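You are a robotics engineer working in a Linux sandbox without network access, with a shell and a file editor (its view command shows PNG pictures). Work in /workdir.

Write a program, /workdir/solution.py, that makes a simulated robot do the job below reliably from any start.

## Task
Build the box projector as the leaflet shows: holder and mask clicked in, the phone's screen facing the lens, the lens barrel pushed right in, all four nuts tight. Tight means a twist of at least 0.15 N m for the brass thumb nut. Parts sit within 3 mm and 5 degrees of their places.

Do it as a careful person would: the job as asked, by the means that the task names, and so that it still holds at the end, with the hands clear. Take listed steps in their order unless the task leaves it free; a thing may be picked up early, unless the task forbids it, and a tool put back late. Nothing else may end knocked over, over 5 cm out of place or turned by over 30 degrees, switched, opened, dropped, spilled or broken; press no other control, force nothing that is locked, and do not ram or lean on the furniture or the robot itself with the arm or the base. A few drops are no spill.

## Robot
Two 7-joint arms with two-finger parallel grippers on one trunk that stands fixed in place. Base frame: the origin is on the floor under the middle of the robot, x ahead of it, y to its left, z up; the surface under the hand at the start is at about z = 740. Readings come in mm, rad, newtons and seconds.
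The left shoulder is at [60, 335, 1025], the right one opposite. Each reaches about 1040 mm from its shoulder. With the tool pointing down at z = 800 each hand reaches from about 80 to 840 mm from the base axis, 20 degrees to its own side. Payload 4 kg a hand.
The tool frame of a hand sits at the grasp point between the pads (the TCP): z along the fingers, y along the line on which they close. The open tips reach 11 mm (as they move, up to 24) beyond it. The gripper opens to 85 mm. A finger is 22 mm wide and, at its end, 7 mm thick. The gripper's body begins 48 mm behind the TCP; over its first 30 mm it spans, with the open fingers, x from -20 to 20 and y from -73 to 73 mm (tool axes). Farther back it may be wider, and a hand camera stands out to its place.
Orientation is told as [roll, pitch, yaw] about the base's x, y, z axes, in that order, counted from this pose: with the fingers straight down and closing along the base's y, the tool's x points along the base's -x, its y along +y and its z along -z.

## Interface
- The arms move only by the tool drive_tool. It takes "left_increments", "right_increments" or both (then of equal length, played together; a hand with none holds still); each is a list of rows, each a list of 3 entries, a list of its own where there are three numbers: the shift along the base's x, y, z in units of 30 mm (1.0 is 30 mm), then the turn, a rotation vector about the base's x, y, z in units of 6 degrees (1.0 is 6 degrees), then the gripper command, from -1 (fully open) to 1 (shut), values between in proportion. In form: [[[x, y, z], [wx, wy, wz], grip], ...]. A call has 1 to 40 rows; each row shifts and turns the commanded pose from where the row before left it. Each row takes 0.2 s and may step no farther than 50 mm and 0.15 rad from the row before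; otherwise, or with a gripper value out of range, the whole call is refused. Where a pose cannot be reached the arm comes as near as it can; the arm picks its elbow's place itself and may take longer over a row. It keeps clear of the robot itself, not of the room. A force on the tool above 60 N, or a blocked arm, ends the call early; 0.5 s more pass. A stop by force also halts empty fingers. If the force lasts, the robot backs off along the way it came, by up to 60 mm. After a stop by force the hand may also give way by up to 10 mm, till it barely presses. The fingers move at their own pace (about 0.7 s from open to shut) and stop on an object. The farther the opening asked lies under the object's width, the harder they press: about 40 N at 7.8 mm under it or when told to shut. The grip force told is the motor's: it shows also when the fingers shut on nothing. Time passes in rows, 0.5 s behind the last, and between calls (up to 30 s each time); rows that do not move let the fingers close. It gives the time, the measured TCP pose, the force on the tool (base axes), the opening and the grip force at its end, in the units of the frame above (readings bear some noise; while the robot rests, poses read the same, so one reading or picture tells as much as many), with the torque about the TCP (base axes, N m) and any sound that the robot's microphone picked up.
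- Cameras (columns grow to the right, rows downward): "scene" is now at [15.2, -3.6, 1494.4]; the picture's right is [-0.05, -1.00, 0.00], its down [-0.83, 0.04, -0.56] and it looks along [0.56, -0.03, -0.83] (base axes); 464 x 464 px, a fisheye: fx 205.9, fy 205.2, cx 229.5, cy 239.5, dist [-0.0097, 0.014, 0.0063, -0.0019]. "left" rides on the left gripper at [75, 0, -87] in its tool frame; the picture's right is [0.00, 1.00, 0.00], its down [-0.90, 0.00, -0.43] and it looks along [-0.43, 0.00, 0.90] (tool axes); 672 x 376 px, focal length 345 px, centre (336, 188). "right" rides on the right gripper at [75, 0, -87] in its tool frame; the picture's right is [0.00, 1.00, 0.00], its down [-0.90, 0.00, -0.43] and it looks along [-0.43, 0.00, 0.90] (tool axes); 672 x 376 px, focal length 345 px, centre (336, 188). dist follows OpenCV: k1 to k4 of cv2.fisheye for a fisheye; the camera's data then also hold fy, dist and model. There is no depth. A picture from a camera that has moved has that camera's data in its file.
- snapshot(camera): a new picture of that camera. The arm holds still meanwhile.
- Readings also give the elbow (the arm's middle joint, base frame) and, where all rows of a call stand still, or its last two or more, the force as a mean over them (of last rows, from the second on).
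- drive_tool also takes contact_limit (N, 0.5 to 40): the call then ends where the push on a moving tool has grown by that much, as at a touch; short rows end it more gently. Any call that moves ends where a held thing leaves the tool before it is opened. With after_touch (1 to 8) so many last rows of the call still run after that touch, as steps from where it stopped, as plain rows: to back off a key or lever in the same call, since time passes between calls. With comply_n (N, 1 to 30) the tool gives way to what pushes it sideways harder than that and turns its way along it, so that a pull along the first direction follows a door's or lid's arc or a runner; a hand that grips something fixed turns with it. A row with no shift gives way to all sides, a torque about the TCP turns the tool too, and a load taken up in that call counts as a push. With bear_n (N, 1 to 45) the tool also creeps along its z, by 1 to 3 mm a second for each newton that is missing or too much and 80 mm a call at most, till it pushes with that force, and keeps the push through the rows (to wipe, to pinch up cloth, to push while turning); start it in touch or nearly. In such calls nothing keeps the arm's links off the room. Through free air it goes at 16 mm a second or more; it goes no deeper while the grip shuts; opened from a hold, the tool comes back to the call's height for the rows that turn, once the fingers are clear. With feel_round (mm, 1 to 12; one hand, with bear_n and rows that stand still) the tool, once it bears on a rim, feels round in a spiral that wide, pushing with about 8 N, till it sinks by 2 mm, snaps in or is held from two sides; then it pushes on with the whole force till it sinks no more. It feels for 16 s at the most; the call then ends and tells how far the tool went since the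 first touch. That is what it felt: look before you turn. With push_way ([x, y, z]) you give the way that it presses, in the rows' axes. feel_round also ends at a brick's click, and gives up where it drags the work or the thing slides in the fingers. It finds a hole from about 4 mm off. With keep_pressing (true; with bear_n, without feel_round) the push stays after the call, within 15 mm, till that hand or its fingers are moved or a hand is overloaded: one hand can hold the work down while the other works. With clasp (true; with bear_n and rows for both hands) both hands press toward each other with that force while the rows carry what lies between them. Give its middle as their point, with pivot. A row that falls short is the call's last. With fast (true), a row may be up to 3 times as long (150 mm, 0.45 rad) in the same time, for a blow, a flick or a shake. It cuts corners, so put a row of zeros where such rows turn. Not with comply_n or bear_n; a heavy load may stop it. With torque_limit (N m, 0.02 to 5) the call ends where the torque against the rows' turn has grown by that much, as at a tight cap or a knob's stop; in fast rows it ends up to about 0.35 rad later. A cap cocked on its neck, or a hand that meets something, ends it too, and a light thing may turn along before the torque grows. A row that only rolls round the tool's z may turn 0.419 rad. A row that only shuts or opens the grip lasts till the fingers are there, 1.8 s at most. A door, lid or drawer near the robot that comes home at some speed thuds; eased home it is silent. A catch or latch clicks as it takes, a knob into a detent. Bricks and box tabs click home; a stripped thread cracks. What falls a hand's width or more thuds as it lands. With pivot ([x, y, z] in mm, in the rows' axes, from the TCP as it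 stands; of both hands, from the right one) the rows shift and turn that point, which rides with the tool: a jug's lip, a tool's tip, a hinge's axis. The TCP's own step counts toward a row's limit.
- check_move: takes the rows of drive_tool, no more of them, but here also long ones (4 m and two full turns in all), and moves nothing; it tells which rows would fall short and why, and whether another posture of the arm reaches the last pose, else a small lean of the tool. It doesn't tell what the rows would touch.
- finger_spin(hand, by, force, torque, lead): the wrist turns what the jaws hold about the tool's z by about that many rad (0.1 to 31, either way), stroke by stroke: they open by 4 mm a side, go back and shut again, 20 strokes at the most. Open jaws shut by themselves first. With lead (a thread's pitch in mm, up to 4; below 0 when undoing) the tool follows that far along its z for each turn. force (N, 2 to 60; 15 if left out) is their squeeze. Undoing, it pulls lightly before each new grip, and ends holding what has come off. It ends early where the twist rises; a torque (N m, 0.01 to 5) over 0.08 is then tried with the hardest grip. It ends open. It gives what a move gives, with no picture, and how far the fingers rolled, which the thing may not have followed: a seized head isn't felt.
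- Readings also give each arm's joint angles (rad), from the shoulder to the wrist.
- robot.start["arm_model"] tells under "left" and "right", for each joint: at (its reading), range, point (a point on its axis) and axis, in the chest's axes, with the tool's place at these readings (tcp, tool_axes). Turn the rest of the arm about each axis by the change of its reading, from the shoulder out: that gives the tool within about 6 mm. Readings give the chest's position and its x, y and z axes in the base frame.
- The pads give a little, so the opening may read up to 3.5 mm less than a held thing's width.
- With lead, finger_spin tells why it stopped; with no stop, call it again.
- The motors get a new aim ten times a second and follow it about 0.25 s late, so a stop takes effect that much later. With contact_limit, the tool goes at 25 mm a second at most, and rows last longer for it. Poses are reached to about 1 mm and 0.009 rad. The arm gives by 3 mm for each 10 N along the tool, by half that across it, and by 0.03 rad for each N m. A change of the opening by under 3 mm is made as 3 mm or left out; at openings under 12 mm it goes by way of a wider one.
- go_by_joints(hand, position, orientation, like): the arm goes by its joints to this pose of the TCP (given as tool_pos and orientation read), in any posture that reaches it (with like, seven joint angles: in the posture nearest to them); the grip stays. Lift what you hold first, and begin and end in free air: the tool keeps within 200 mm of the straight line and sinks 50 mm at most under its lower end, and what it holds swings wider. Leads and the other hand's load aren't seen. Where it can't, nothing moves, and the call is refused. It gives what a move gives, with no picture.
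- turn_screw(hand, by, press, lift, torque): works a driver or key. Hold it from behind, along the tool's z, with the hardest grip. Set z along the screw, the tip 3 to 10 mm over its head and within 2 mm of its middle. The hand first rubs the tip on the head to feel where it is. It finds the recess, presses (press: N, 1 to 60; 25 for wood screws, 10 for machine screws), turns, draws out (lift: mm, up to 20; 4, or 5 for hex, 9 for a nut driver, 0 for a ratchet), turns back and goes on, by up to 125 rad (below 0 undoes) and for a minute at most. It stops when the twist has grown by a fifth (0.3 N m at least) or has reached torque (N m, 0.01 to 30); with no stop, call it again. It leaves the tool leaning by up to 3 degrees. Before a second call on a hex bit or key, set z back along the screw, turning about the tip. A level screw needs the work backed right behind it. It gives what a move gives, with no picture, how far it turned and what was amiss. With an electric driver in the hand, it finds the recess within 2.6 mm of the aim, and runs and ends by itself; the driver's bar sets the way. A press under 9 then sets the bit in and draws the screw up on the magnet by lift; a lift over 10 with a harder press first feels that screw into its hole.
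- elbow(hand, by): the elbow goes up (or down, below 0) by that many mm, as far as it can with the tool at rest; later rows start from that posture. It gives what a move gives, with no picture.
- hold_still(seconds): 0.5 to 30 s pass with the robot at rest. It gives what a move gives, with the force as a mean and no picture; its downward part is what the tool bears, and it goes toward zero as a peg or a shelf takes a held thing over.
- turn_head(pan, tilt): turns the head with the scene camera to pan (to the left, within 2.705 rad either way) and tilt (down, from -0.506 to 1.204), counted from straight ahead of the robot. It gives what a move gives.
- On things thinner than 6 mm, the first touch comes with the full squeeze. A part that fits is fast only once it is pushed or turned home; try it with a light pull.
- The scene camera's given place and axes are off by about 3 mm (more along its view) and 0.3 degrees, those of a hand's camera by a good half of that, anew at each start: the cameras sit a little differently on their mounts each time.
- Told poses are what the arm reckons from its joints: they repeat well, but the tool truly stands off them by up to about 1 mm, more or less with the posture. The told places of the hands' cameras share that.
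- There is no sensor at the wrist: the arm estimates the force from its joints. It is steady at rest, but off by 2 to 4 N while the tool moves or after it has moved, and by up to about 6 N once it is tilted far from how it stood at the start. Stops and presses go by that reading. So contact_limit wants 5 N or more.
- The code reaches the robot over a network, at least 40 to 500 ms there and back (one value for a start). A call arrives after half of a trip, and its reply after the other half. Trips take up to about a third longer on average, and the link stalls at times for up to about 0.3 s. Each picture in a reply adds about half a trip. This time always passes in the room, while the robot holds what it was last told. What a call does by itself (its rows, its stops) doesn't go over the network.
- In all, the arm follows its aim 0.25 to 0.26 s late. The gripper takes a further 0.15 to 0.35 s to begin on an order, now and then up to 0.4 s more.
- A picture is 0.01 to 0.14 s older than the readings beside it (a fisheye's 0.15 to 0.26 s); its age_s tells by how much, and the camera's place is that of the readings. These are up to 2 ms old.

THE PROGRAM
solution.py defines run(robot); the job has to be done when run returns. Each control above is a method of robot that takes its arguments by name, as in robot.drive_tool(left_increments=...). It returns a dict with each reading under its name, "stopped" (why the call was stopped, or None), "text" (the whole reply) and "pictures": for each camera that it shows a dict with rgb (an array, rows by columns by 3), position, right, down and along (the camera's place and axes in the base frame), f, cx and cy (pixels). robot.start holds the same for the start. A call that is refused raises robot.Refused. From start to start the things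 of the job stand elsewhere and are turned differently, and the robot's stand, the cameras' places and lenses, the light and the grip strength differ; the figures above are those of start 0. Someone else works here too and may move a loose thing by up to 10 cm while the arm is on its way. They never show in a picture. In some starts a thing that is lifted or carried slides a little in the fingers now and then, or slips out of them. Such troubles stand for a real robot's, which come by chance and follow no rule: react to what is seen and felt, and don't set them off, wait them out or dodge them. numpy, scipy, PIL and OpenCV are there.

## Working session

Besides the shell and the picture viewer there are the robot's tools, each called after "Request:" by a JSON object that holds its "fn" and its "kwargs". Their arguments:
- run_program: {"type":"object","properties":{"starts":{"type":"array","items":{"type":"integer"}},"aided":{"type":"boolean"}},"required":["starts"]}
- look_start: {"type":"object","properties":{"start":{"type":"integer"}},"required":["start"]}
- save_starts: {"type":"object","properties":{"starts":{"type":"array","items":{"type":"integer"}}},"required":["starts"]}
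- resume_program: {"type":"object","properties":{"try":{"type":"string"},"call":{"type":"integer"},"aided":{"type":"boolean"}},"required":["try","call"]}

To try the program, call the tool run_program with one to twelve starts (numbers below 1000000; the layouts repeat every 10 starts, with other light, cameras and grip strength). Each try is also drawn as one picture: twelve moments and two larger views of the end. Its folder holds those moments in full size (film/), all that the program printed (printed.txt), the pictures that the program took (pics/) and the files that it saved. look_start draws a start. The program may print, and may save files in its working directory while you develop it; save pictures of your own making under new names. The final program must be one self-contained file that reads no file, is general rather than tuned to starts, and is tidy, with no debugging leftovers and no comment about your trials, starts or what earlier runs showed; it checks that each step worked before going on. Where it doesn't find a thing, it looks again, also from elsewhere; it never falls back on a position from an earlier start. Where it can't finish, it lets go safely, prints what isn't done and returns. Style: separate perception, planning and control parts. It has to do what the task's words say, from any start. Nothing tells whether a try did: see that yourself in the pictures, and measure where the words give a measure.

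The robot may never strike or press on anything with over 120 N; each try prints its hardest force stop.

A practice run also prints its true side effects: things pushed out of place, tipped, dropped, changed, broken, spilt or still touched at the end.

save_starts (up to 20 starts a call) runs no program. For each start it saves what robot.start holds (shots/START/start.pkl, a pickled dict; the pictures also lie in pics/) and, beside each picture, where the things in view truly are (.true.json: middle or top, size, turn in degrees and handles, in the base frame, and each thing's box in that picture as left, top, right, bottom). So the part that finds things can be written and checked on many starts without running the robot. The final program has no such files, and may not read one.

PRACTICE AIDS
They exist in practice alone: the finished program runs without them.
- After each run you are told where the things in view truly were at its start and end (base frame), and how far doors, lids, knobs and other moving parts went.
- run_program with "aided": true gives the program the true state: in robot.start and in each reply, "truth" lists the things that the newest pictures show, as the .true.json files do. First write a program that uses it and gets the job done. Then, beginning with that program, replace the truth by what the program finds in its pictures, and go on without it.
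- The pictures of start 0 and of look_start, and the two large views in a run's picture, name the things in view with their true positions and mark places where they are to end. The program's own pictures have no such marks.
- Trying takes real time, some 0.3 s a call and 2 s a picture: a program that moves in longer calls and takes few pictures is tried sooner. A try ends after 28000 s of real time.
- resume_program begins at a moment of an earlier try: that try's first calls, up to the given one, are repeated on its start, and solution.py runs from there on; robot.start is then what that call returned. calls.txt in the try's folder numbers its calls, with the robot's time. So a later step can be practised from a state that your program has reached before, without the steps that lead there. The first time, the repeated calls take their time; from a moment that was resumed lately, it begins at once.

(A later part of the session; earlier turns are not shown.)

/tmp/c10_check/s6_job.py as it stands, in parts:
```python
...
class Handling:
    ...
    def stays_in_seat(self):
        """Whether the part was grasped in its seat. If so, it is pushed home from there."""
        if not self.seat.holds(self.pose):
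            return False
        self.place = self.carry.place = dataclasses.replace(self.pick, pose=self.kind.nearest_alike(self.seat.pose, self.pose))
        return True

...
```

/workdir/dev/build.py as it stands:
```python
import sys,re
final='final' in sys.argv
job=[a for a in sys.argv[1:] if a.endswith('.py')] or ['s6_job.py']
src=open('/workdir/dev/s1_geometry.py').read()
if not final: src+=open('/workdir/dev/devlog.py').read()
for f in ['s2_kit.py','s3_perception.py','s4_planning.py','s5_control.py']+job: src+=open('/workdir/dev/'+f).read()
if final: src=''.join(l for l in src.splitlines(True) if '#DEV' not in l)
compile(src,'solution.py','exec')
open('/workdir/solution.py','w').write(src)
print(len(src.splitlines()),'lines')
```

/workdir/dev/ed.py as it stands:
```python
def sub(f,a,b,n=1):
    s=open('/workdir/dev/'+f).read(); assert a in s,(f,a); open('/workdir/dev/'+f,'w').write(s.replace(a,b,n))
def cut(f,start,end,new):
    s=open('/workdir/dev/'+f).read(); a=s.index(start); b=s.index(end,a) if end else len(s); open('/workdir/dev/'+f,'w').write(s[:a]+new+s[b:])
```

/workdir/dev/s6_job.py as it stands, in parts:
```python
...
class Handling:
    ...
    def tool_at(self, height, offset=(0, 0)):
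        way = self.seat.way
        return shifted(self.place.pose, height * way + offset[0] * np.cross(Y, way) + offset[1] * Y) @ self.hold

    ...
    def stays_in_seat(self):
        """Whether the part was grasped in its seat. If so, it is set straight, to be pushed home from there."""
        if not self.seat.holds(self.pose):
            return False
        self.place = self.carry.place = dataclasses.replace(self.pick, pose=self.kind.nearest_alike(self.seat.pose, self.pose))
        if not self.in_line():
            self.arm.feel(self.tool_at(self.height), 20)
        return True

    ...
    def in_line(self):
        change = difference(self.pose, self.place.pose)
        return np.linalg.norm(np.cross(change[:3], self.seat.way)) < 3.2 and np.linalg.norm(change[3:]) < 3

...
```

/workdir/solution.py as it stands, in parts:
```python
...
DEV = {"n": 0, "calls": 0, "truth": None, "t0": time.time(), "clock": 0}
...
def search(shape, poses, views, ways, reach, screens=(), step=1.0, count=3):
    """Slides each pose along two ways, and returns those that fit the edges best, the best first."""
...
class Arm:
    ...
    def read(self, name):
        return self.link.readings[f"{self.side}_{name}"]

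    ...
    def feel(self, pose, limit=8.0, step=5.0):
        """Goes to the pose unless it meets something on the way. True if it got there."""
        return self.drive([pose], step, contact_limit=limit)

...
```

```bash
cd /workdir/dev; ./lg 025 155 | grep -v '] \. ' | cut -c1-190 | head -64
```

```text
[0 0 848 3] CARRY lens panel left [97.94 6.22 96.56] -> [98. 0. 38.] cost 5.4 14 
[6 1114 857 4] approach lens panel [0.4 -2.01 0.58 -0.09 -0.14 -0.1] q 0.67 208 TRUE-fit [0.2 0.4 0.9] yaw -180.0 tilt 12
[9 1119 860 5] approach lens panel [0.55 -1.92 0.68 -0.08 -0.64 -0.03] q 0.64 423 TRUE-fit [0. 0.4 0.8] yaw -180.0 tilt 12
[12 1125 867 5] watch [222.67 -0. 190.61] -7.016709298534876e-15
[14 1135 890 5] slide to -9.0 at [0.35 8.48 58.57 1.24 -0.62 0.08] F [-1.2, 0.0, -0.9]
[18 1138 899 5] anchor left [0.51 -1.24 -0.05 -0. -0. 0.15] q 1.00 103
[18 1138 899 5] anchor right [2.02 1.02 0.01 0.01 0.05 0.] q 0.95 141
[18 1138 902 8] sight lens panel slid [-0.33 -4.8 1.03 -12.03 0.74 -0.14] off [-0.17 4.67 59.65 -10.79 0.22 0.01] q 0.79 354 TRUE-fit [0.2 -0.7 0.3] yaw 180.0 tilt 11
[18 1138 902 8] RETRY
[22 1145 917 8] anchor left [1.84 0.2 4.05 0.01 -0.03 0.09] q 0.96 141
[22 1145 917 8] anchor right [-4.89 0.27 0.64 0.01 -0.02 0.14] q 0.91 94
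[22 1145 917 9] sight lens panel slid [0.9 -1.03 1.36 -0.17 -1.19 0.19] off [-0.66 3.65 81.21 -10.96 -1.72 0.15] q 0.70 385 TRUE-fit [-0.3 0.4 2.8] yaw -180.0 tilt 11
[26 1149 922 9] anchor left [-0.42 0.31 0.42 0. -0. -0.17] q 1.00 63
[26 1149 922 9] anchor right [-0.37 0.01 -0.41 0. -0.01 0.01] q 0.90 96
[26 1149 925 12] sight lens panel slid [0.93 0.21 0.85 -0.03 -1.22 -0.02] off [-0.15 0.24 82.78 0.06 -0.07 0.15] q 0.63 380 TRUE-fit [-0.9 0.8 3.2] yaw -180.0 tilt 1
[28 1156 931 12] slide to 72 at [0.93 -0.48 71.78 0.06 -0.07 0.15] F [-1.2, 0.4, -1.3]
[31 1157 936 12] anchor left [0.2 -0.03 0.92 0. -0.01 0.11] q 1.00 64
[31 1157 936 12] anchor right [-0.22 -0.02 -0.22 0. -0. 0.01] q 0.90 96
[31 1157 939 14] sight lens panel slid [0.12 -0.15 -0.26 -0.05 -0.03 0.01] off [-0.05 -0.7 70.8 0.01 1.13 0.06] q 0.65 334 TRUE-fit [0.1 0.7 4.2] yaw -180.0 tilt 1
[32 1164 950 14] slide to 7 at [-0.93 -0.89 6.88 -0.1 0.11 0.05] F [1.3, 2.1, 1.1]
[33 1166 955 14] slide to -9.0 at [-0.76 -0.5 2.58 -0.1 -0. 0.01] F [0.9, 1.3, 0.8]
[36 1168 960 14] anchor left [0.12 -0.11 0.3 -0. -0.01 0.] q 1.00 54
[36 1168 960 14] anchor right [5.83 -0.02 5.64 -0.01 -0.04 -0.07] q 0.94 79
[36 1168 960 14] sight lens panel slid [0.36 1.22 -2.59 0.16 -0.53 0.13] off [-0.61 0.54 -0.33 0.06 -0.38 0.17] q 0.77 201 TRUE-fit [0.6 -0.5 7.3] yaw -180.0 tilt 0
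[41 1174 966 14] anchor left [-0.04 0.21 0.14 -0.01 -0. -0.08] q 1.00 83
[41 1174 966 14] anchor right [0.63 0.24 0.48 -0.01 0. -0.09] q 0.97 61
[41 1174 967 15] HOME lens panel [-1.47 0.25 -0.41 -0.06 -1.59 0.09] q 0.86 318 TRUE-fit [-1. 0. 7.] yaw -180.0 tilt 2
[41 1174 967 16] CARRY plain red panel right [364.89 86.11 25.99] -> [-98. 0. 38.] cost 6.6 4 
[48 1196 978 16] approach plain red panel [0.05 0.6 -0.04 0.13 0. 0.28] q 0.41 144 TRUE-fit [-0.9 -0.7 0.] yaw -90.0 tilt 0
[51 1201 980 16] approach plain red panel [0.07 0.62 -0.06 0. 0. 0.26] q 0.43 285 TRUE-fit [-1. -0.7 0.1] yaw -90.0 tilt 0
[57 1218 993 16] watch [-222.67 0. 190.61] 180.0
[62 1227 1002 16] anchor right [-1.06 -0.92 -2.57 -0. -0.04 0.42] q 0.93 97
[62 1227 1002 16] anchor left [-3.58 -0.58 -2.03 -0.02 -0.04 0.21] q 0.82 88
[62 1227 1004 19] sight plain red panel slid [0.05 2.54 -6.48 -0.16 0.03 -0.06] off [16.14 -8.68 109.88 0.27 0.19 -0.46] q 0.65 271 TRUE-fit [0.9 -0.3 3.1] yaw 180.0 tilt 1
[66 1234 1009 19] anchor right [0.1 0.15 0.73 0. -0. -0.09] q 1.00 48
[66 1234 1009 19] anchor left [2.37 0.91 -2.42 -0. -0.02 0.01] q 0.98 59
[66 1234 1010 19] sight plain red panel slid [0.14 0.15 2.82 0.1 -0.13 -0.03] off [-0.07 0.08 84.26 0.26 -0.07 0.19] q 0.70 265 TRUE-fit [0.1 -1.1 0.7] yaw -180.0 tilt 0
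[68 1238 1013 19] slide to 72 at [-0.14 -0.41 76.48 -0.37 0.13 0.2] F [0.8, -0.7, 6.0]
[68 1238 1013 19] RETRY
[72 1242 1018 19] anchor right [-0.04 -0.44 -0.04 0. 0. -0.03] q 1.00 48
[72 1242 1018 19] anchor left [0.45 0.03 -0.47 -0. -0. 0.01] q 1.00 53
[72 1242 1018 20] sight plain red panel slid [0.13 0.04 0.33 -0.01 -0.11 -0.02] off [-0.19 -0.56 85.17 -0.78 -0.15 0.29] q 0.76 265 TRUE-fit [0.2 -0.4 0.8] yaw -180.0 tilt 1
[76 1246 1022 20] anchor right [-0.03 0.09 0.03 -0. -0. 0.02] q 1.00 48
[76 1246 1022 20] anchor left [0.05 0. -0.03 -0. -0. -0.] q 1.00 53
[76 1246 1022 20] sight plain red panel slid [0.06 -0.05 0.1 0.06 -0.05 -0.06] off [-0.07 0.25 80.86 0.25 0.01 -0.29] q 0.77 267 TRUE-fit [0.1 -0.3 0.1] yaw 180.0 tilt 0
[78 1250 1026 20] slide to 72 at [-0.11 0.91 77.44 0.2 0.31 0.17] F [0.9, 2.0, 7.8]
[78 1250 1026 20] RETRY
[82 1253 1030 20] anchor right [-0.24 0.23 -0.05 0. -0. 0.06] q 1.00 47
[82 1253 1030 20] anchor left [0.09 0. 0. -0. -0. -0.] q 1.00 53
[82 1253 1030 21] sight plain red panel slid [0.16 0.06 -0.4 -0.06 -0.14 -0.01] off [0.34 1.06 84. 0.13 0.23 0.16] q 0.78 265 TRUE-fit [0.7 -1.1 0.] yaw -180.0 tilt 0
[84 1257 1034 21] slide to 72 at [1.35 0.56 76.95 0.02 0.37 0.07] F [0.5, 0.7, 6.8]
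[84 1257 1034 21] RETRY
[88 1260 1039 21] anchor right [-0.02 -0.21 -0.14 -0. 0. -0.03] q 1.00 48
[88 1260 1039 21] anchor left [-0.12 -0.02 -0.03 -0. -0. 0.] q 1.00 53
[88 1260 1040 21] sight plain red panel slid [0.13 -0.05 0.28 -0.03 -0.12 -0.01] off [1.43 0.22 84.39 0.04 0.24 0.19] q 0.78 265 TRUE-fit [0.6 -0.2 0.6] yaw -180.0 tilt 0
[92 1264 1044 21] anchor right [-0.03 -0.12 -0.02 0. -0. 0.13] q 1.00 48
[92 1264 1044 21] anchor left [0.04 0.01 0.02 -0. 0. -0.] q 1.00 53
[92 1264 1044 22] sight plain red panel slid [0.11 -0.33 -0.2 0. -0.06 -0.] off [-1.36 0.04 81.92 0.05 0.3 0.07] q 0.77 265 TRUE-fit [0.4 -1. 0.1] yaw -180.0 tilt 0
[94 1268 1047 22] slide to 72 at [-1.39 0.33 71.92 0.05 0.3 0.07] F [0.8, -0.4, 2.1]
[97 1270 1050 22] anchor right [0.07 0.21 0.17 0. -0. -0.07] q 1.00 46
[97 1270 1050 22] anchor left [0.01 -0. -0.02 -0. 0. 0.] q 1.00 53
[97 1270 1050 22] sight plain red panel slid [0.07 0.15 0.08 0.04 -0.04 -0.] off [-1.59 -0.05 72.03 0.09 0.33 0.14] q 0.85 255 TRUE-fit [0.6 -0.9 -0.] yaw -180.0 tilt 0
[98 1274 1057 22] slide to 7 at [-1.14 -0.1 6.48 -0.26 0.03 0.09] F [-0.2, -0.3, 1.7]
[99 1277 1064 22] slide to -9.0 at [-1.36 0.02 -0.14 -0.09 -0.12 -0.11] F [1.5, -1.0, 2.4]
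```

View /workdir/runs/025_start155/film.png

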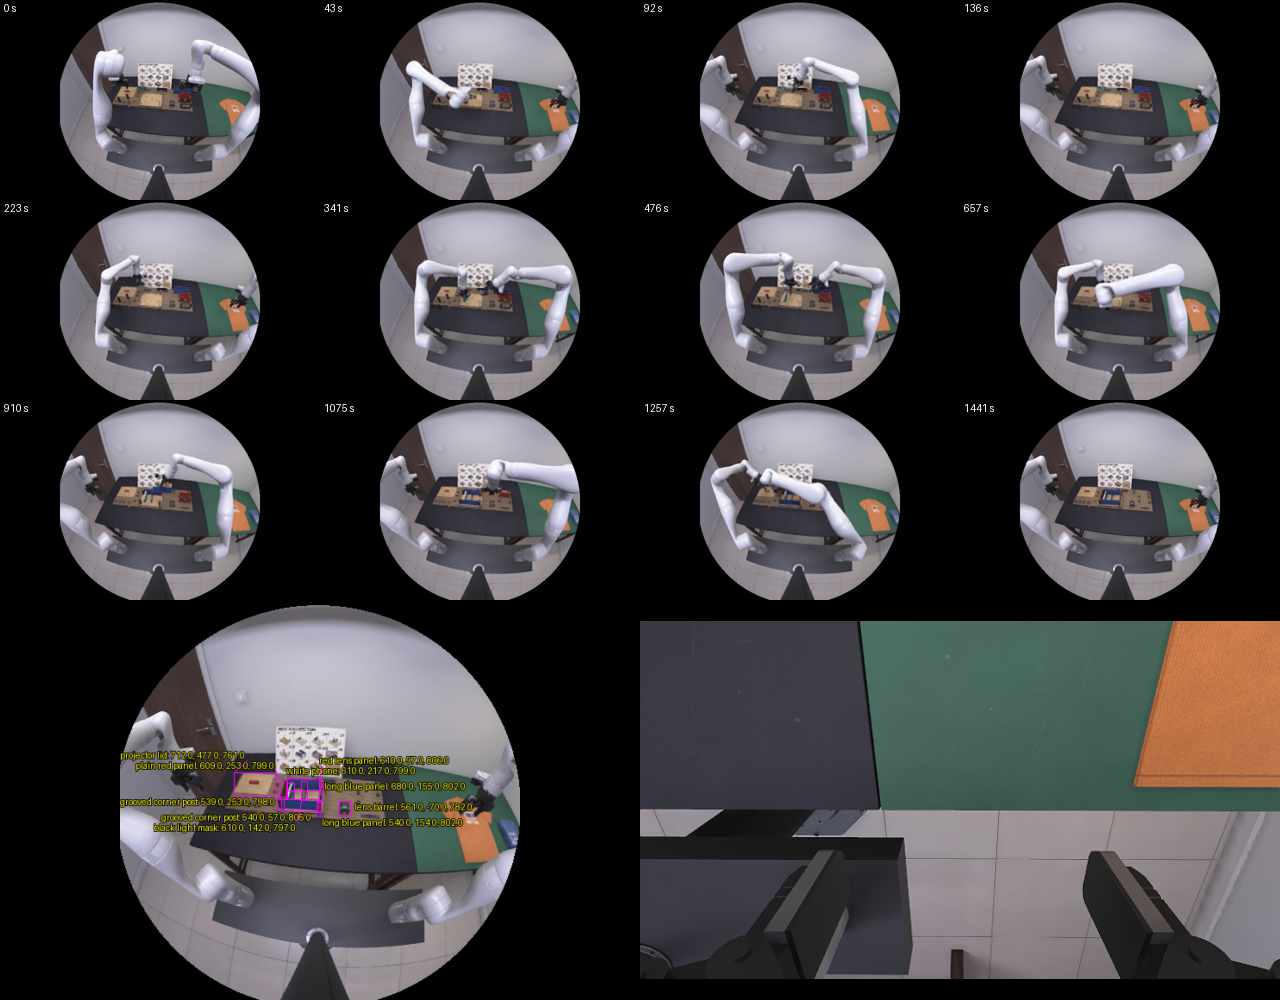

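```bash
cd /workdir/dev; cat > e23.py <<'EOF'
from ed import *
sub('s6_job.py',"""        if not self.in_line():
            self.arm.feel(self.tool_at(self.height), 20)
        return True""","        return True")
sub('s6_job.py',"If so, it is set straight, to be pushed home from there.","If so, it is pushed home from there.")
EOF
python e23.py; python build.py final; cp ../solution.py /tmp/final.py; python - <<'EOF'
import ast,re,collections
src=open('/tmp/final.py').read(); t=ast.parse(src)
words=collections.Counter(re.findall(r'[A-Za-z_]\w*',src))
defs=set()
for n in ast.walk(t):
    if isinstance(n,(ast.FunctionDef,ast.ClassDef)): defs.add(n.name)
    if isinstance(n,(ast.Import,ast.ImportFrom)): defs|={a.asname or a.name for a in n.names}
    if isinstance(n,ast.Name) and isinstance(n.ctx,ast.Store): defs.add(n.id)
    if isinstance(n,ast.Attribute) and isinstance(n.ctx,ast.Store): defs.add(n.attr)
print([d for d in defs if words[d]<2])
for f in ast.walk(t):
    if isinstance(f,ast.FunctionDef):
        st={n.id for n in ast.walk(f) if isinstance(n,ast.Name) and isinstance(n.ctx,ast.Store)}|{a.arg for a in f.args.args}
        ld={n.id for n in ast.walk(f) if isinstance(n,ast.Name) and isinstance(n.ctx,ast.Load)}
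        if st-ld-{'_','self'}: print(f.name,st-ld-{'_','self'})
import builtins
ld={n.id for n in ast.walk(t) if isinstance(n,ast.Name) and isinstance(n.ctx,ast.Load)}
args={a.arg for n in ast.walk(t) if isinstance(n,ast.arguments) for a in n.args+n.kwonlyargs+[x for x in (n.vararg,n.kwarg) if x]}|{n.name for n in ast.walk(t) if isinstance(n,ast.ExceptHandler)}
print('undefined',ld-defs-args-set(dir(builtins)))
print(max(map(len,src.splitlines())),sum(len(l)>140 for l in src.splitlines()))
print([l for l in src.splitlines() if re.search(r'note\(|DEV|dev_|truth|pickle|open\(',l)])
EOF
```

```text
2353 lines
['run']
search {'score'}
undefined set()
160 10
[]
```

```bash
cd /workdir/dev; grep -v '#DEV' s3_perception.py | sed -n 1,330p
```

```text
# ======================================================================================
# Perception
# ======================================================================================

USUAL_WOOD = np.array([200.0, 172.0, 142.0])

# Tests on the logarithms of red over green, blue over green and brightness, each against the base plate's wood.
COLOURS = {
    "teal": lambda red, blue, light: (red < -0.35) & (blue < 0.45),
    "blue": lambda red, blue, light: blue > 0.55,
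    "red": lambda red, blue, light: (red > 0.35) & (blue > -0.15),
    "brass": lambda red, blue, light: blue < -0.25,
    "brown": lambda red, blue, light: (red > np.where(light < -1.1, -0.03, 0.05)) & (red < 0.35) & (blue > -0.2),
    "grey": lambda red, blue, light: (np.abs(red + 0.15) < 0.12) & (blue < 0.5),
    "pale": lambda red, blue, light: (np.abs(red + 0.15) < 0.12) & (light > -1.1),
    "black": lambda red, blue, light: (red < 0) & (light < -0.6),
    "dark": lambda red, blue, light: light < -1.0,
}


class View:
    """A picture of a hand's camera. tool: where the hand was; mount: where the camera sits on it."""

    def __init__(self, picture, tool, mount, opening, wood=USUAL_WOOD):
        self.rgb = np.asarray(picture["rgb"], np.uint8)
        self.focal = picture["f"]
        self.centre = np.array([picture["cx"], picture["cy"]]) - 0.5
        self.size = np.array(self.rgb.shape[1::-1])
        self.tool, self.mount, self.opening, self.wood = tool, mount, opening, wood
        self.blocked = []
        self.smooth = cv2.GaussianBlur(np.sqrt(self.rgb.astype(np.float32) * 255 + 400), (0, 0), 0.7)

    @property
    def camera(self):
        return self.tool @ self.mount

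    @property
    def eye(self):
        return self.camera[:3, 3]

    def colours(self):
        logs = np.log((cv2.GaussianBlur(self.rgb.astype(np.float32), (0, 0), 0.8) + 3) / (self.wood + 3))
        tones = logs[..., 0] - logs[..., 1], logs[..., 2] - logs[..., 1], logs.mean(2)
        masks = {name: test(*tones) for name, test in COLOURS.items()}
        masks["brass"] |= (self.rgb[..., :2].min(2) > 250) & (self.rgb[..., 2] < 245)
        return masks

    def edge_maps(self):
        """How clearly an edge runs across each of twelve directions, at each pixel: in full, half and quarter size."""
        slopes = [cv2.Sobel(self.smooth, cv2.CV_32F, *order, scale=1 / 8) for order in ((1, 0), (0, 1))]
        xx, xy, yy = ((slopes[i] * slopes[j]).sum(2) for i, j in ((0, 0), (0, 1), (1, 1)))
        maps = []
        for angle in np.arange(12) * np.pi / 12:
            cos, sin = math.cos(angle), math.sin(angle)
            across = np.maximum(xx * cos ** 2 + 2 * xy * cos * sin + yy * sin ** 2, 0)
            clear = np.sqrt(across) - 1.5 * np.sqrt(np.maximum(xx + yy - across, 0))
            maps.append(cv2.dilate(np.clip(28 * clear - 28, 0, 255).astype(np.uint8), np.ones((3, 3), np.uint8)))
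        sizes = [np.array([cv2.GaussianBlur(m, (0, 0), 0.8) for m in maps])]
        for _ in range(2):
            sizes.append(np.array([cv2.pyrDown(cv2.dilate(m, np.ones((4, 4), np.uint8))) for m in sizes[-1]]))
        return sizes

    def project(self, points, camera=None):
        local = apply(inverse(self.camera if camera is None else camera), points)
        return self.centre + self.focal * local[..., :2] / np.maximum(local[..., 2:], 1.0)

    def rays(self, pixels):
        flat = (np.asarray(pixels, float) - self.centre) / self.focal
        return np.concatenate([flat, np.ones_like(flat[..., :1])], -1) @ self.camera[:3, :3].T

    def on_level(self, pixels, height):
        rays = self.rays(pixels)
        return self.eye + rays * (height - self.eye[2]) / np.minimum(rays[..., 2:], -0.05)

    def inside(self, pixels, border=4):
        return ((pixels > border) & (pixels < self.size - 1 - border)).all(-1)

    def shows(self, points, screens=()):
        seen = self.inside(self.project(points))
        for solid in (Solid(finger_boxes(round(self.opening)), self.tool), *self.blocked, *screens):
            if seen.any():
                seen[seen] = ~solid.hides(points[seen], self.eye, -1.0)
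        return seen

    def at(self, image, points):
        pixels = np.clip(np.round(self.project(points)).astype(int), 0, self.size - 1)
        return image[pixels[..., 1], pixels[..., 0]]

    def sample(self, image, pixels):
        pixels = pixels.astype(np.float32)
        return cv2.remap(image, pixels[..., 0], pixels[..., 1], cv2.INTER_CUBIC, borderMode=cv2.BORDER_REPLICATE)


def camera_axes(picture):
    return Rotation.from_matrix(np.column_stack([picture["right"], picture["down"], picture["along"]])).as_matrix()


def visible_edges(shape, pose, view, screens=()):
    """The shape's edge points in the view: in its own frame, in the picture, and their normals there."""
    edges = shape.edges_from(apply(inverse(pose), view.eye))
    points = apply(pose, edges[:, :3])
    seen = view.shows(points, screens)
    seen[seen] = ~Solid(shape.boxes, pose).hides(points[seen], view.eye)
    edges, points = edges[seen], points[seen]
    pixels = view.project(points)
    along = view.project(points + edges[:, 3:6] @ pose[:3, :3].T) - pixels
    return edges, pixels, unit(along)[:, ::-1] * (1, -1)


def find_edges(view, pixels, normals, polarity, span):
    """How far along its normal the best edge lies from each pixel, and how strong it is."""
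    steps = np.arange(-span - 1, span + 1.01, 0.5)
    line = pixels[:, None] + steps[:, None] * normals[:, None]
    beside = normals[:, None, ::-1] * (1, -1)
    profile = sum(view.sample(view.smooth, line + k * beside) for k in (-1, 0, 1)) / 3
    slope = profile[:, 2:] - profile[:, :-2]
    steps = steps[1:-1]
    strength = np.linalg.norm(slope, axis=2)
    peak = (strength[:, 1:-1] >= strength[:, :-2]) & (strength[:, 1:-1] > strength[:, 2:])
    peak &= slope[:, 1:-1].sum(2) * polarity[:, None] >= 0
    merit = peak * np.sqrt(strength[:, 1:-1]) * np.exp(-0.5 * (steps[1:-1] / span) ** 2)
    best = merit.argmax(1) + 1
    rows = np.arange(len(pixels))
    left, top, right = (strength[rows, best + k] for k in (-1, 0, 1))
    fine = np.clip((left - right) / np.minimum(2 * (left - 2 * top + right), -1e-6), -0.5, 0.5)
    return steps[best] + 0.5 * fine, top * (merit.max(1) > 0)


@dataclass
class Match:
    """Edge points of a model and the lines in a picture that they should lie on."""
    view: View
    points: np.ndarray
    targets: np.ndarray
    normals: np.ndarray
    weights: np.ndarray

    def errors(self, pose, camera=None):
        return ((self.view.project(apply(pose, self.points), camera) - self.targets) * self.normals).sum(1)


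def match_edges(shape, pose, view, span, screens=()):
    edges, pixels, normals = visible_edges(shape, pose, view, screens)
    if len(edges) == 0:
        return Match(view, edges[:, :3], pixels, normals, np.zeros(0))
    offset, strength = find_edges(view, pixels, normals, edges[:, 6], span)
    weights = np.clip((strength - 3.0) / 8.0, 0, 1)
    return Match(view, edges[:, :3], pixels + offset[:, None] * normals, normals, weights)


def solve(errors, weights, spread, start, scale, worth_at_most=60):
    """Robust least squares with a zero-mean prior. Returns the values and their covariance."""
    values = start.copy()
    base = errors(values)
    jacobian = np.column_stack([(errors(values + 0.01 * e) - base) / 0.01 for e in np.eye(len(values))])
    prior = np.diag(1 / np.asarray(spread, float) ** 2)
    worth = weights / (0.3 ** 2 * max(1.0, weights.sum() / worth_at_most))
    for _ in range(5):
        now = base + jacobian @ (values - start)
        weighted = jacobian.T * (worth / (1 + (now / scale) ** 2) ** 2)
        normal = weighted @ jacobian + prior
        values = values - np.linalg.solve(normal, weighted @ now + prior @ values)
    return values, np.linalg.inv(normal)


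@dataclass
class Fit:
    pose: np.ndarray
    quality: float
    count: int
    doubt: np.ndarray


def refine(shape, pose, views, spread, screens=(), axes=np.eye(3), spans=(5, 4, 3, 2, 2), start=None):
    """Fits the shape's edges to the pictures. spread: how far it may shift and turn along the axes."""
    change = np.zeros(6)
    if start is not None:
        change = (difference(start, pose).reshape(2, 3) @ axes).ravel()
    for span in spans:
        matches = [match_edges(shape, nudged(pose, change, axes), view, span, screens) for view in views]
        weights = np.concatenate([m.weights for m in matches])
        if weights.sum() < 6:
            return Fit(pose, 0.0, len(weights), np.asarray(spread, float))

        def errors(values):
            moved = nudged(pose, values, axes)
            return np.concatenate([m.errors(moved) for m in matches])

        change, covariance = solve(errors, weights, spread, change, 0.5 * span)
    quality = float(np.mean(weights * (np.abs(errors(change)) < 0.9)))
    return Fit(nudged(pose, change, axes), quality, len(weights), np.sqrt(np.diag(covariance)))


def calibrate(views):
    """From views of the base plate: the camera's true mount, and the plate's pose in the views' frame."""
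    fits = [refine(BASE, np.eye(4), [view], (6, 6, 6, 0.3, 0.3, 1), spans=(9, 6, 4, 3, 2, 2)) for view in views]
    matches = [match_edges(BASE, fit.pose, view, 2) for fit, view in zip(fits, views) if fit.quality > 0.5]
    if len(matches) < 3:
        raise Trouble("the base plate is not seen well enough")
    mount = views[0].mount

    def errors(values):
        camera, plate = mount @ nudged(np.eye(4), values[:6]), nudged(np.eye(4), values[6:12])
        return np.concatenate([m.errors(shifted(plate, shift), m.view.tool @ camera)
                               for m, shift in zip(matches, values[12:].reshape(-1, 3))])

    spread = np.r_[1.5, 1.5, 2, 0.2, 0.2, 0.2, 9, 9, 9, 0.03, 0.03, 2, np.full(3 * len(matches), 0.35)]
    weights = np.concatenate([m.weights for m in matches])
    values = np.zeros(len(spread))
    for scale in (20, 3, 1):
        values, _ = solve(errors, weights, spread, values, scale, 400)
    return mount @ nudged(np.eye(4), values[:6]), nudged(np.eye(4), values[6:12])


def search(shape, poses, views, ways, reach, screens=(), step=1.0, count=3):
    """Slides each pose along two ways, and returns those that fit the edges best, the best first."""
    steps = [np.arange(-(r // step), r // step + 1) * step for r in np.broadcast_to(reach, 2)]
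    scores = np.zeros((len(poses), *map(len, steps)), np.float32)
    sketch = np.vstack([apply(pose, shape.edges[::12, :3]) for pose in poses[::1 + len(poses) // 8]])
    views = [view for view in views if view.shows(sketch).any()]
    nearby = [[solid for solid in screens if solid.hides(sketch, view.eye, -3.0).any()] for view in views]
    for score, pose in zip(scores, poses):
        total = 10
        for view, solids in zip(views, nearby):
            edges, pixels, normals = visible_edges(shape, pose, view, solids)
            thin = slice(None, None, 1 + len(edges) // 250)
            points, pixels, normals = apply(pose, edges[thin, :3]), pixels[thin], normals[thin]
            moves = [((view.project(points + way) - pixels)[:, None] * s[:, None]).astype(np.float32) for way, s in zip(ways, steps)]
            places = (pixels.astype(np.float32) + 0.5)[:, None, None] + moves[0][:, :, None] + moves[1][:, None]
            places = np.clip(places.astype(int), 0, view.size - 1)
            bins = np.round(np.arctan2(normals[:, 1], normals[:, 0]) * 12 / np.pi).astype(int) % 12
            score += view.edge_maps[0][bins[:, None, None], places[..., 1], places[..., 0]].sum(0)
            total += len(points)
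        score /= 255 * total
    peaks = np.argwhere(scores == ndimage.maximum_filter(scores, (3, 5, 5)))
    peaks = peaks[np.argsort(-scores[tuple(peaks.T)])[:count]]
    return [shifted(poses[k], steps[0][i] * ways[0] + steps[1][j] * ways[1]) for k, i, j in peaks]


def locate(shape, pose, views, spread, screens=(), axes=np.eye(3), reach=12.0, swing=(0,)):
    """Finds a shape near its pose: first shifted along the first two axes and swung about the third, then finely."""
    poses = [turned(pose, turn(axes[:, 2], angle)) for angle in swing]
    starts = [pose, *search(shape, poses, views, axes.T[:2], reach, screens)]
    fits = [refine(shape, start, views, spread, screens, axes, (3, 3, 2, 2)) for start in starts]
    return max(fits, key=lambda fit: fit.quality - min(0.012 * sum(apart(fit.pose, pose)), 0.1))


def colour_share(shape, pose, views, screens=()):
    """How much of the shape's painted surface that is in view has the right colour."""
    right = total = 0.0
    for view, (colour, patches) in itertools.product(views, shape.paint.items()):
        points = apply(pose, patches[:, :3])
        facing = (patches[:, 3:] @ pose[:3, :3].T * unit(view.eye - points)).sum(1)
        points, facing = points[facing > 0.1], facing[facing > 0.1]
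        facing = facing * (view.shows(points, screens) & ~Solid(shape.boxes, pose).hides(points, view.eye))
        right += facing @ view.at(view.colours[colour], points)
        total += facing.sum()
    return (right + 1) / (total + 2)


def wood_colour(views):
    """The colour of the bare base plate."""
    points = faces([box((-45, 0), 110, (-1, 0))])[:, :3]
    return np.median(np.vstack([view.at(view.rgb, points[view.shows(points)]) for view in views]), axis=0)


def find_base(view, height):
    """The pose of the base plate, whose top is at about that height, or None. It is known by its red arrow."""
    _, _, stats, centres = cv2.connectedComponentsWithStats(view.colours["red"].astype(np.uint8))
    best = Fit(None, 0.45, 0, None)
    for pixels, centre in zip(stats[1:, cv2.CC_STAT_AREA], centres[1:]):
        arrow = view.on_level(centre, height)
        if 150 < pixels * (np.linalg.norm(arrow - view.eye) / view.focal) ** 2 < 800:
            poses = [pose_of(arrow, turn(Z, yaw)) @ pose_of((-60, 0, 0)) for yaw in range(0, 360, 2)]
            for start in search(BASE, poses, [view], (X, Y), 6, step=1.5):
                fit = refine(BASE, start, [view], (8, 8, 8, 0.3, 0.3, 2), spans=(7, 5, 3, 2, 2))
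                if fit.quality > best.quality and fit.count > 150:
                    best = fit
    return best.pose


def sunk(corners):
    """How far the lowest of the corners lies under the floor."""
    return (floor_at(corners) - corners[..., 2]).max(-1)


def judged(kind, fit, views, screens):
    """The fit with its quality lowered where the colours are wrong, little of the part is seen, or it cannot lie so."""
    share = colour_share(kind.shape, fit.pose, views, screens)
    possible = 1 if seat_holding(kind, fit.pose) else np.clip(1.2 - sunk(apply(fit.pose, kind.shape.corners)) / 10, 0.75, 1)
    return dataclasses.replace(fit, quality=fit.quality * min(share / 0.7, 1) * min(fit.count / 50, 1) * possible)


def laid_flat(shape, pose):
    """The pose without its lean, on the floor."""
    upmost = np.abs(pose[2, :3]).argmax()
    axes = Rotation.align_vectors([Z], [pose[:3, upmost] * np.sign(pose[2, upmost])])[0].as_matrix() @ pose[:3, :3]
    return pose_of((*pose[:2, 3], floor_at(pose[:3, 3]) - (shape.corners @ axes[2]).min()), axes)


def keep_level(kind, pose, views, screens):
    """The fit of a part that keeps the height and lean of the pose, or stands in its rack."""
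    if kind.racked(pose):
        return judged(kind, refine(kind.shape, pose, views, (2, 0.1, 0.1, 0.05, 0.7, 0.7), screens, pose[:3, :3]), views, screens)
    return judged(kind, refine(kind.shape, pose, views, (3, 3, 0.4, 0.3, 0.3, 5), screens, spans=(4, 3, 2, 2)), views, screens)


def settle(kind, pose, views, screens):
    """The fit of a part near the pose. It is taken to lie flat unless the pictures speak against it."""
    free = judged(kind, refine(kind.shape, pose, views, (3, 3, 3, 6, 6, 6), screens, spans=(4, 3, 2, 2)), views, screens)
    fits = [dataclasses.replace(free, quality=0.88 * free.quality)]
    level = laid_flat(kind.shape, free.pose)
    if apart(level, free.pose)[0] < 5 and apart(level, free.pose)[1] < 15:
        fits.append(keep_level(kind, level, views, screens))
    return max(fits, key=lambda fit: fit.quality)


def swing_step(shape, axis):
    """The turn about an axis of the part that moves its outline by a few millimetres."""
    return min(math.degrees(3.5 / np.linalg.norm(np.cross(shape.corners, axis), axis=1).max()), 8)


def find_again(kind, pose, views, screens):
    """The best fit of a part that may lie a little beside its known pose."""
    fits = [keep_level(kind, pose, views, screens)]
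    if fits[0].quality < 0.7 and not kind.racked(pose):
```

```bash
cd /workdir/dev; grep -v '#DEV' s3_perception.py | sed -n '331,$p'
```

```text
        swings = (0,) if apart(kind.nearest_alike(turned(pose, turn(Z, 30)), pose), pose)[1] < 10 else range(-3, 4)
        poses = [turned(pose, turn(Z, k * swing_step(kind.shape, pose[2, :3]))) for k in swings]
        fits += [keep_level(kind, start, views, screens) for start in search(kind.shape, poses, views, (X, Y), 12, screens)]
    return max(fits, key=lambda fit: fit.quality + 0.05 * (fit is fits[0]))


def find_seated(kind, pose, views, screens):
    """The fit of a part that should sit at the pose. It is taken to do so unless the pictures speak against it."""
    fits = [refine(kind.shape, pose, views, np.full(6, 0.4), screens, spans=(3, 2, 2)),
            locate(kind.shape, pose, views, np.full(6, 2.0), screens, reach=6)]
    return max(fits, key=lambda fit: fit.quality + 0.12 * (fit is fits[0]))


def between_pads(hold, planned):
    """The hold without those changes from the planned one that flat pads do not allow."""
    slip = difference(inverse(hold) @ planned, np.eye(4))
    return planned @ inverse(nudged(np.eye(4), slip * (1, 0, 1, 0, 1, 0)))


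def locate_in_hand(shape, pose, tool, views, screens, reach, swing):
    step = min(math.degrees(3.0 / np.linalg.norm(shape.corners, axis=1).max()), 8)
    angles = np.arange(-math.ceil(swing / step), math.ceil(swing / step) + 1) * step
    return locate(shape, pose, views, (3, 3, 0.6, 0.3, 0.3, 3), screens, tool[:3, [2, 0, 1]], reach, angles)


def find_in_hand(kind, pose, tool, views, screens):
    """The fit of a held part, which may have slid and swung between the pads."""
    near = locate_in_hand(kind.shape, pose, tool, views, screens, 8, 4)
    far = near if near.quality > 0.66 else locate_in_hand(kind.shape, pose, tool, views, screens, 24, 40)
    return far if far.quality > near.quality + 0.08 else near


def lookalikes(kind, pose):
    """The pose, and those in which the part would fill much the same room and show the same colours, but another way round."""
    middle, size = next(iter(kind.shape.paint.values()))[:, :3].mean(0), np.ptp(kind.shape.corners, axis=0)
    poses = [pose]
    for axes in Rotation.create_group("O").as_matrix():
        other = pose @ pose_of(middle - axes @ middle, axes)
        if np.allclose(np.abs(axes) @ size, size, rtol=0.25) and all(apart(kind.nearest_alike(other, known), known)[1] > 20 for known in poses):
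            poses.append(other)
    return poses


def other_way_round(kind, pose, fit, fingers, views, screens):
    """The pose of a held part if the pictures clearly show it another way round than the fit has it; else None."""
    best = Fit(None, judged(kind, fit, views, screens).quality + 0.06, 0, None)
    for rival in lookalikes(kind, pose)[1:]:
        found = judged(kind, locate_in_hand(kind.shape, rival, fingers.pose, views, screens, 8, 0), views, screens)
        if found.quality > best.quality and fingers.gap(Solid(kind.shape.boxes, found.pose), np.eye(4)[None]) > -3:
            best = found
    return best.pose


class Aspects:
    """What a shape shows toward each of many directions: some points of its edges and of its paint, and how much of each."""

    DIRECTIONS, EDGES, PATCHES = 300, 40, 24

    def __init__(self, shape):
        height = 1 - (2 * np.arange(self.DIRECTIONS) + 1) / self.DIRECTIONS
        angle = np.arange(self.DIRECTIONS) * np.pi * (3 - math.sqrt(5))
        self.directions = np.c_[np.sqrt(1 - height ** 2) * np.cos(angle), np.sqrt(1 - height ** 2) * np.sin(angle), height]
        solid = Solid(shape.boxes, np.eye(4))
        patches = np.vstack([np.c_[points, np.full(len(points), k)] for k, points in enumerate(shape.paint.values())])
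        points, paints, amounts = [], [], []
        for direction in self.directions:
            eye = 350 * direction
            edges = shape.edges_from(eye)
            lengths = np.linalg.norm(np.cross(edges[:, 3:6], direction), axis=1) * ~solid.hides(edges[:, :3], eye)
            areas = np.maximum(patches[:, 3:6] @ direction, 0) * ~solid.hides(patches[:, :3], eye)
            edges, painted = edges[self.draw(lengths, self.EDGES)], patches[self.draw(areas, self.PATCHES)]
            points.append(np.vstack([edges[:, :3], painted[:, :3], edges[:, :3] + edges[:, 3:6]]))
            paints.append(painted[:, 6])
            amounts.append((lengths.sum(), areas.sum()))
        self.points, self.paints, self.amounts = np.float32(points), np.int32(paints), amounts / np.max(amounts, axis=0)

    @staticmethod
    def draw(weights, count):
        total = np.cumsum(weights)
        return np.searchsorted(total, (np.arange(count) + 0.5) / count * total[-1])


aspects_of = functools.cache(Aspects)


class Evidence:
    """What a view says for and against a part. Its colour counts only where the known things behind it lack that colour."""

    def __init__(self, view, shape, ground, things):
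        self.view, self.aspects = view, aspects_of(shape)
        width, height = view.size // 4
        rays = view.rays(np.indices((width, height)).T.reshape(-1, 2) * 4 + 1.5)
        things = [Solid(finger_boxes(round(view.opening)), view.tool), *things]
        depths = np.array([solid.entries(view.eye, rays) + 6 for solid in ground] + [solid.entries(view.eye, rays, -2) for solid in things])
        self.depth = depths.min(0).reshape(height, width)
        behind = np.where(self.depth.ravel() < np.inf, depths.argmin(0), len(depths))
        odds = []
        for colour in shape.paint:
            mask = view.colours[colour].astype(np.float32)
            usual = np.bincount(behind, mask[1::4, 1::4].ravel()) / np.maximum(np.bincount(behind), 1)
            usual = cv2.resize(np.clip(usual, 0.1, 0.85)[behind].reshape(height, width), mask.shape[::-1])
            odds.append(np.float32(mask * np.log(0.85 / usual) + (1 - mask) * np.log(0.15 / (1 - usual))) / 2)
        self.odds = [np.array(odds)]
        for _ in range(2):
            self.odds.append(np.array([cv2.pyrDown(image) for image in self.odds[-1]]))

    def pixels(self, points):
        """For points in the camera's frame: their columns and rows, and whether they are in plain sight."""
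        view = self.view
        places = (np.float32(view.centre + 0.5) + np.float32(view.focal) * points[..., :2] / np.maximum(points[..., 2:], 1))
        columns, rows = (np.clip(places[..., k], 0, view.size[k] - 1).astype(np.int32) for k in (0, 1))
        inside = (columns > 0) & (rows > 0) & (columns < view.size[0] - 1) & (rows < view.size[1] - 1)
        return places, columns, rows, inside & (points[..., 2] < self.depth[rows >> 2, columns >> 2])

    def colour_at(self, points):
        _, columns, rows, seen = self.pixels(apply(inverse(self.view.camera), points))
        return self.odds[1][:, rows >> 1, columns >> 1].max(0) * seen, seen

    def support(self, poses, coarse):
        """How much the picture, shrunk by half so many times, speaks for each of the poses."""
        aspects, support = self.aspects, np.zeros(len(poses))
        near = self.view.inside(self.view.project(poses[:, :3, 3]), -30)
        local = np.float32(inverse(self.view.camera) @ poses[near])
        axes, places = local[:, :3, :3], local[:, None, :3, 3]
        facing = ((places @ axes)[:, 0] @ aspects.directions.T).argmin(1)
        places, columns, rows, seen = self.pixels(aspects.points[facing] @ axes.swapaxes(1, 2) + places)
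        edge, patch = slice(aspects.EDGES), slice(aspects.EDGES, aspects.EDGES + aspects.PATCHES)
        line = places[:, -aspects.EDGES:] - places[:, edge]
        bins = np.round(np.arctan2(-line[..., 0], line[..., 1]) * (12 / np.pi)).astype(np.int32) % 12
        edges = self.view.edge_maps[coarse][bins, rows[:, edge] >> coarse, columns[:, edge] >> coarse] / np.float32(255)
        colours = self.odds[coarse][aspects.paints[facing], rows[:, patch] >> coarse, columns[:, patch] >> coarse]
        means = np.c_[((edges - 0.3) * seen[:, edge]).mean(1), (colours * seen[:, patch]).mean(1)]
        support[near] = (means * aspects.amounts[facing]) @ (1.5, 1.0)
        return support


def first_guesses(shape, evidence, screens, area, random):
    """Poses in all attitudes, on the floor or on top of things, most of them where the pictures show the part's colour."""
    cells = np.mgrid[area[0, 0]:area[1, 0]:6, area[0, 1]:area[1, 1]:6, 0:1].reshape(3, -1).T
    above = 1e4 * Z
    tops = np.max([above[2] * (1 - solid.entries(above, cells - above)) for solid in screens] + [floor_at(cells)], axis=0)
    weights = np.zeros(len(cells))
    for height in (5, 20, 40):
        odds, seen = np.sum([view.colour_at(cells + (tops + height)[:, None] * Z) for view in evidence], axis=0)
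        weights = np.maximum(weights, (np.maximum(odds / (seen + 0.5) + 0.2, 0.03) * (seen > 0)) ** 2)
    count = int(np.clip(40 * weights.sum(), 5000, 20000))
    picks = random.choice(len(cells), count, p=(weights + 1e-9) / (weights + 1e-9).sum())
    angles = random.integers(4, size=(count, 2)) * 90.0
    angles[np.arange(count), random.integers(2, size=count)] += random.uniform(-45, 45, count) * (random.random(count) < 0.5)
    poses = np.tile(np.eye(4), (count, 1, 1))
    poses[:, :3, :3] = Rotation.from_euler("xyz", np.c_[angles, random.uniform(0, 360, count)], degrees=True).as_matrix()
    poses[:, :2, 3] = cells[picks, :2] + random.uniform(-3, 3, (count, 2))
    poses[:, 2, 3] = np.where(random.random(count) < 0.3, tops[picks], floor_at(cells[picks])) - (poses[:, 2, :3] @ shape.corners.T).min(1)
    return poses


def best_of_each_place(poses, scores, count, each):
    """The indices of the best poses, but of no more than so many from one place."""
    kept, places = [], collections.Counter()
    for k in np.argsort(-scores)[:40 * count]:
        place = tuple(poses[k, :2, 3] // 30)
        places[place] += 1
        if places[place] <= each:
            kept.append(k)
    return kept[:count]


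def jostled(shape, poses, step, random):
    """The poses after random moves that shift the shape's outline by about a step."""
    radii = [np.linalg.norm(np.cross(shape.corners, axis), axis=1).max() for axis in np.eye(3)]
    moves = random.normal(0, step, (len(poses), 6)) * (random.random((len(poses), 6)) < 0.45)
    poses = poses.copy()
    poses[:, :3, 3] += moves[:, :3]
    poses[:, :3, :3] = poses[:, :3, :3] @ Rotation.from_rotvec(moves[:, 3:] / radii).as_matrix()
    poses[:, 2, 3] += np.maximum(sunk(shape.corners @ poses[:, :3, :3].swapaxes(1, 2) + poses[:, None, :3, 3]) - 2, 0)
    return poses


def climb(shape, poses, evidence, random):
    """Improves the poses by ever smaller random moves, and keeps ever fewer of them. Returns the good ones, the best first."""
    for coarse, step, count in ((2, 12, 240), (2, 7, 160), (1, 5, 120), (1, 3, 80), (0, 2, 50), (0, 1, 30)):
        scores = sum(view.support(poses, coarse) for view in evidence)
        kept = best_of_each_place(poses, scores, count, 2 + count // 12)
        poses, scores = poses[kept], scores[kept]
        for _ in range(5):
            tries = jostled(shape, np.repeat(poses, 8, axis=0), step, random)
            results = sum(view.support(tries, coarse) for view in evidence).reshape(-1, 8)
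            better = results.max(1) > scores
            poses[better] = tries[np.arange(len(poses)) * 8 + results.argmax(1)][better]
            scores = np.maximum(scores, results.max(1))
    return [poses[k] for k in np.argsort(-scores) if scores[k] > 0.55 * scores.max()]


def best_attitude(kind, place, views, screens, random):
    """The fit of a small part, whose outline tells little, from trying it in all attitudes in the nearest views."""
    near = sorted((view for view in views if view.shows(place[None], screens)[0]), key=lambda view: np.linalg.norm(view.eye - place))
    attitudes = (Rotation.create_group("I") * Rotation.random(random_state=random)).as_matrix()
    fits = [settle(kind, pose_of(place, axes), near[:6] or views, screens) for axes in attitudes]
    return settle(kind, max(fits, key=lambda fit: fit.quality).pose, views, screens)


def polish(kind, fit, views, screens, random):
    """Tries poses around a fit that does not convince."""
    if 0.3 < fit.quality < 0.68 and np.ptp(kind.shape.corners, axis=0).max() < 30:
        fit = max(fit, best_attitude(kind, fit.pose[:3, 3], views, screens, random), key=lambda fit: fit.quality)
    for _ in range(20):
        if not 0.3 < fit.quality < 0.7:
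            break
        start = jostled(kind.shape, fit.pose[None], 5, random)[0]
        fit = max(fit, settle(kind, start, views, screens), key=lambda fit: fit.quality)
    return fit


def detect(kind, wanted, views, ground, things, area, hints, random):
    """The poses of up to so many parts of a kind, other than the known things: in racks or seats, at the hints, or anywhere in the area."""
    shape, found = kind.shape, []
    size = np.ptp(shape.corners, axis=0).max()

    def differs(pose, others, shift, angle=360):
        gaps = (apart(kind.nearest_alike(pose, other), other) for other in others)
        return all(gap[0] > shift or gap[1] > angle for gap in gaps)

    def is_free(pose):
        rivals = [solid.pose for solid in (*things, *found) if solid.extent.max() < 0.7 * size]
        return differs(pose, rivals, 10) and all(Solid(shape.boxes, pose).gap(other, np.eye(4)[None]) > -3 for other in found)

    def candidates(screens):
        evidence = [Evidence(view, shape, ground, [*things, *found]) for view in views]
        tried, level = [], []
        for pose in climb(shape, first_guesses(shape, evidence, screens, area, random), evidence, random):
            if len(tried) < 3 + 4 * wanted and is_free(pose):
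                for variant in lookalikes(kind, pose) if differs(pose, tried, 20) else [pose]:
                    flat = laid_flat(shape, variant)
                    tried += [variant] if differs(variant, tried, 4, 12) else []
                    level += [flat] if differs(flat, level, 10, 20) and not differs(flat, [variant], 15, 30) else []
        return [settle(kind, pose, views, screens) for pose in tried] + [find_again(kind, pose, views, screens) for pose in level]

    usual = kind.racks + [shifted(seat.pose, (seat.snap + seat.thread) * seat.way) for seat in LEAFLET if seat.kind is kind]
    fits = [keep_level(kind, pose, views, ground + things) for pose in usual]
    fits += [settle(kind, variant, views, ground + things) for pose in usual + hints for variant in lookalikes(kind, pose)]
    levels = [0.62, 0.52, 0.4]
    while levels and len(found) < wanted:
        screens, best = [*ground, *things, *found], []
        fits += candidates(screens)
        for fit in sorted(fits, key=lambda fit: -fit.quality):
            if len(best) + len(found) < wanted and is_free(fit.pose) and differs(fit.pose, [other.pose for other in best], 19):
                best.append(polish(kind, fit, views, screens, random))
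        fits += best
        good = [fit for fit in best if fit.quality > levels[0] and is_free(fit.pose)]
        levels = levels if good else levels[1:]
        for fit in good:
            if is_free(fit.pose):
                rise = 0 if seat_holding(kind, fit.pose) else np.clip(sunk(apply(fit.pose, shape.corners)), 0, 1.5)
                found.append(Solid(shape.boxes, shifted(fit.pose, rise * Z)))
    return [solid.pose for solid in found]
```

```bash
cd /workdir/dev; python build.py; export OMP_NUM_THREADS=1; time ./mockall
```

```text
2453 lines
1: The projector is built. dry run ok 730 calls 1319 s  watches 17 carries 17 
0: The projector is built. dry run ok 770 calls 1389 s  watches 17 carries 19 
2: The projector is built. dry run ok 750 calls 1345 s  watches 17 carries 18 
3: The projector is built. dry run ok 732 calls 1326 s  watches 17 carries 17 
4: The projector is built. dry run ok 769 calls 1379 s  watches 17 carries 19 
5: The projector is built. dry run ok 725 calls 1306 s  watches 17 carries 17 
7: The projector is built. dry run ok 749 calls 1347 s  watches 17 carries 18 
6: The projector is built. dry run ok 740 calls 1320 s  watches 17 carries 18 
9: The projector is built. dry run ok 727 calls 1294 s  watches 17 carries 17 
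8: The projector is built. dry run ok 815 calls 1485 s  watches 17 carries 21 
real	3m13.897s
user	6m10.386s
sys	0m4.504s
```

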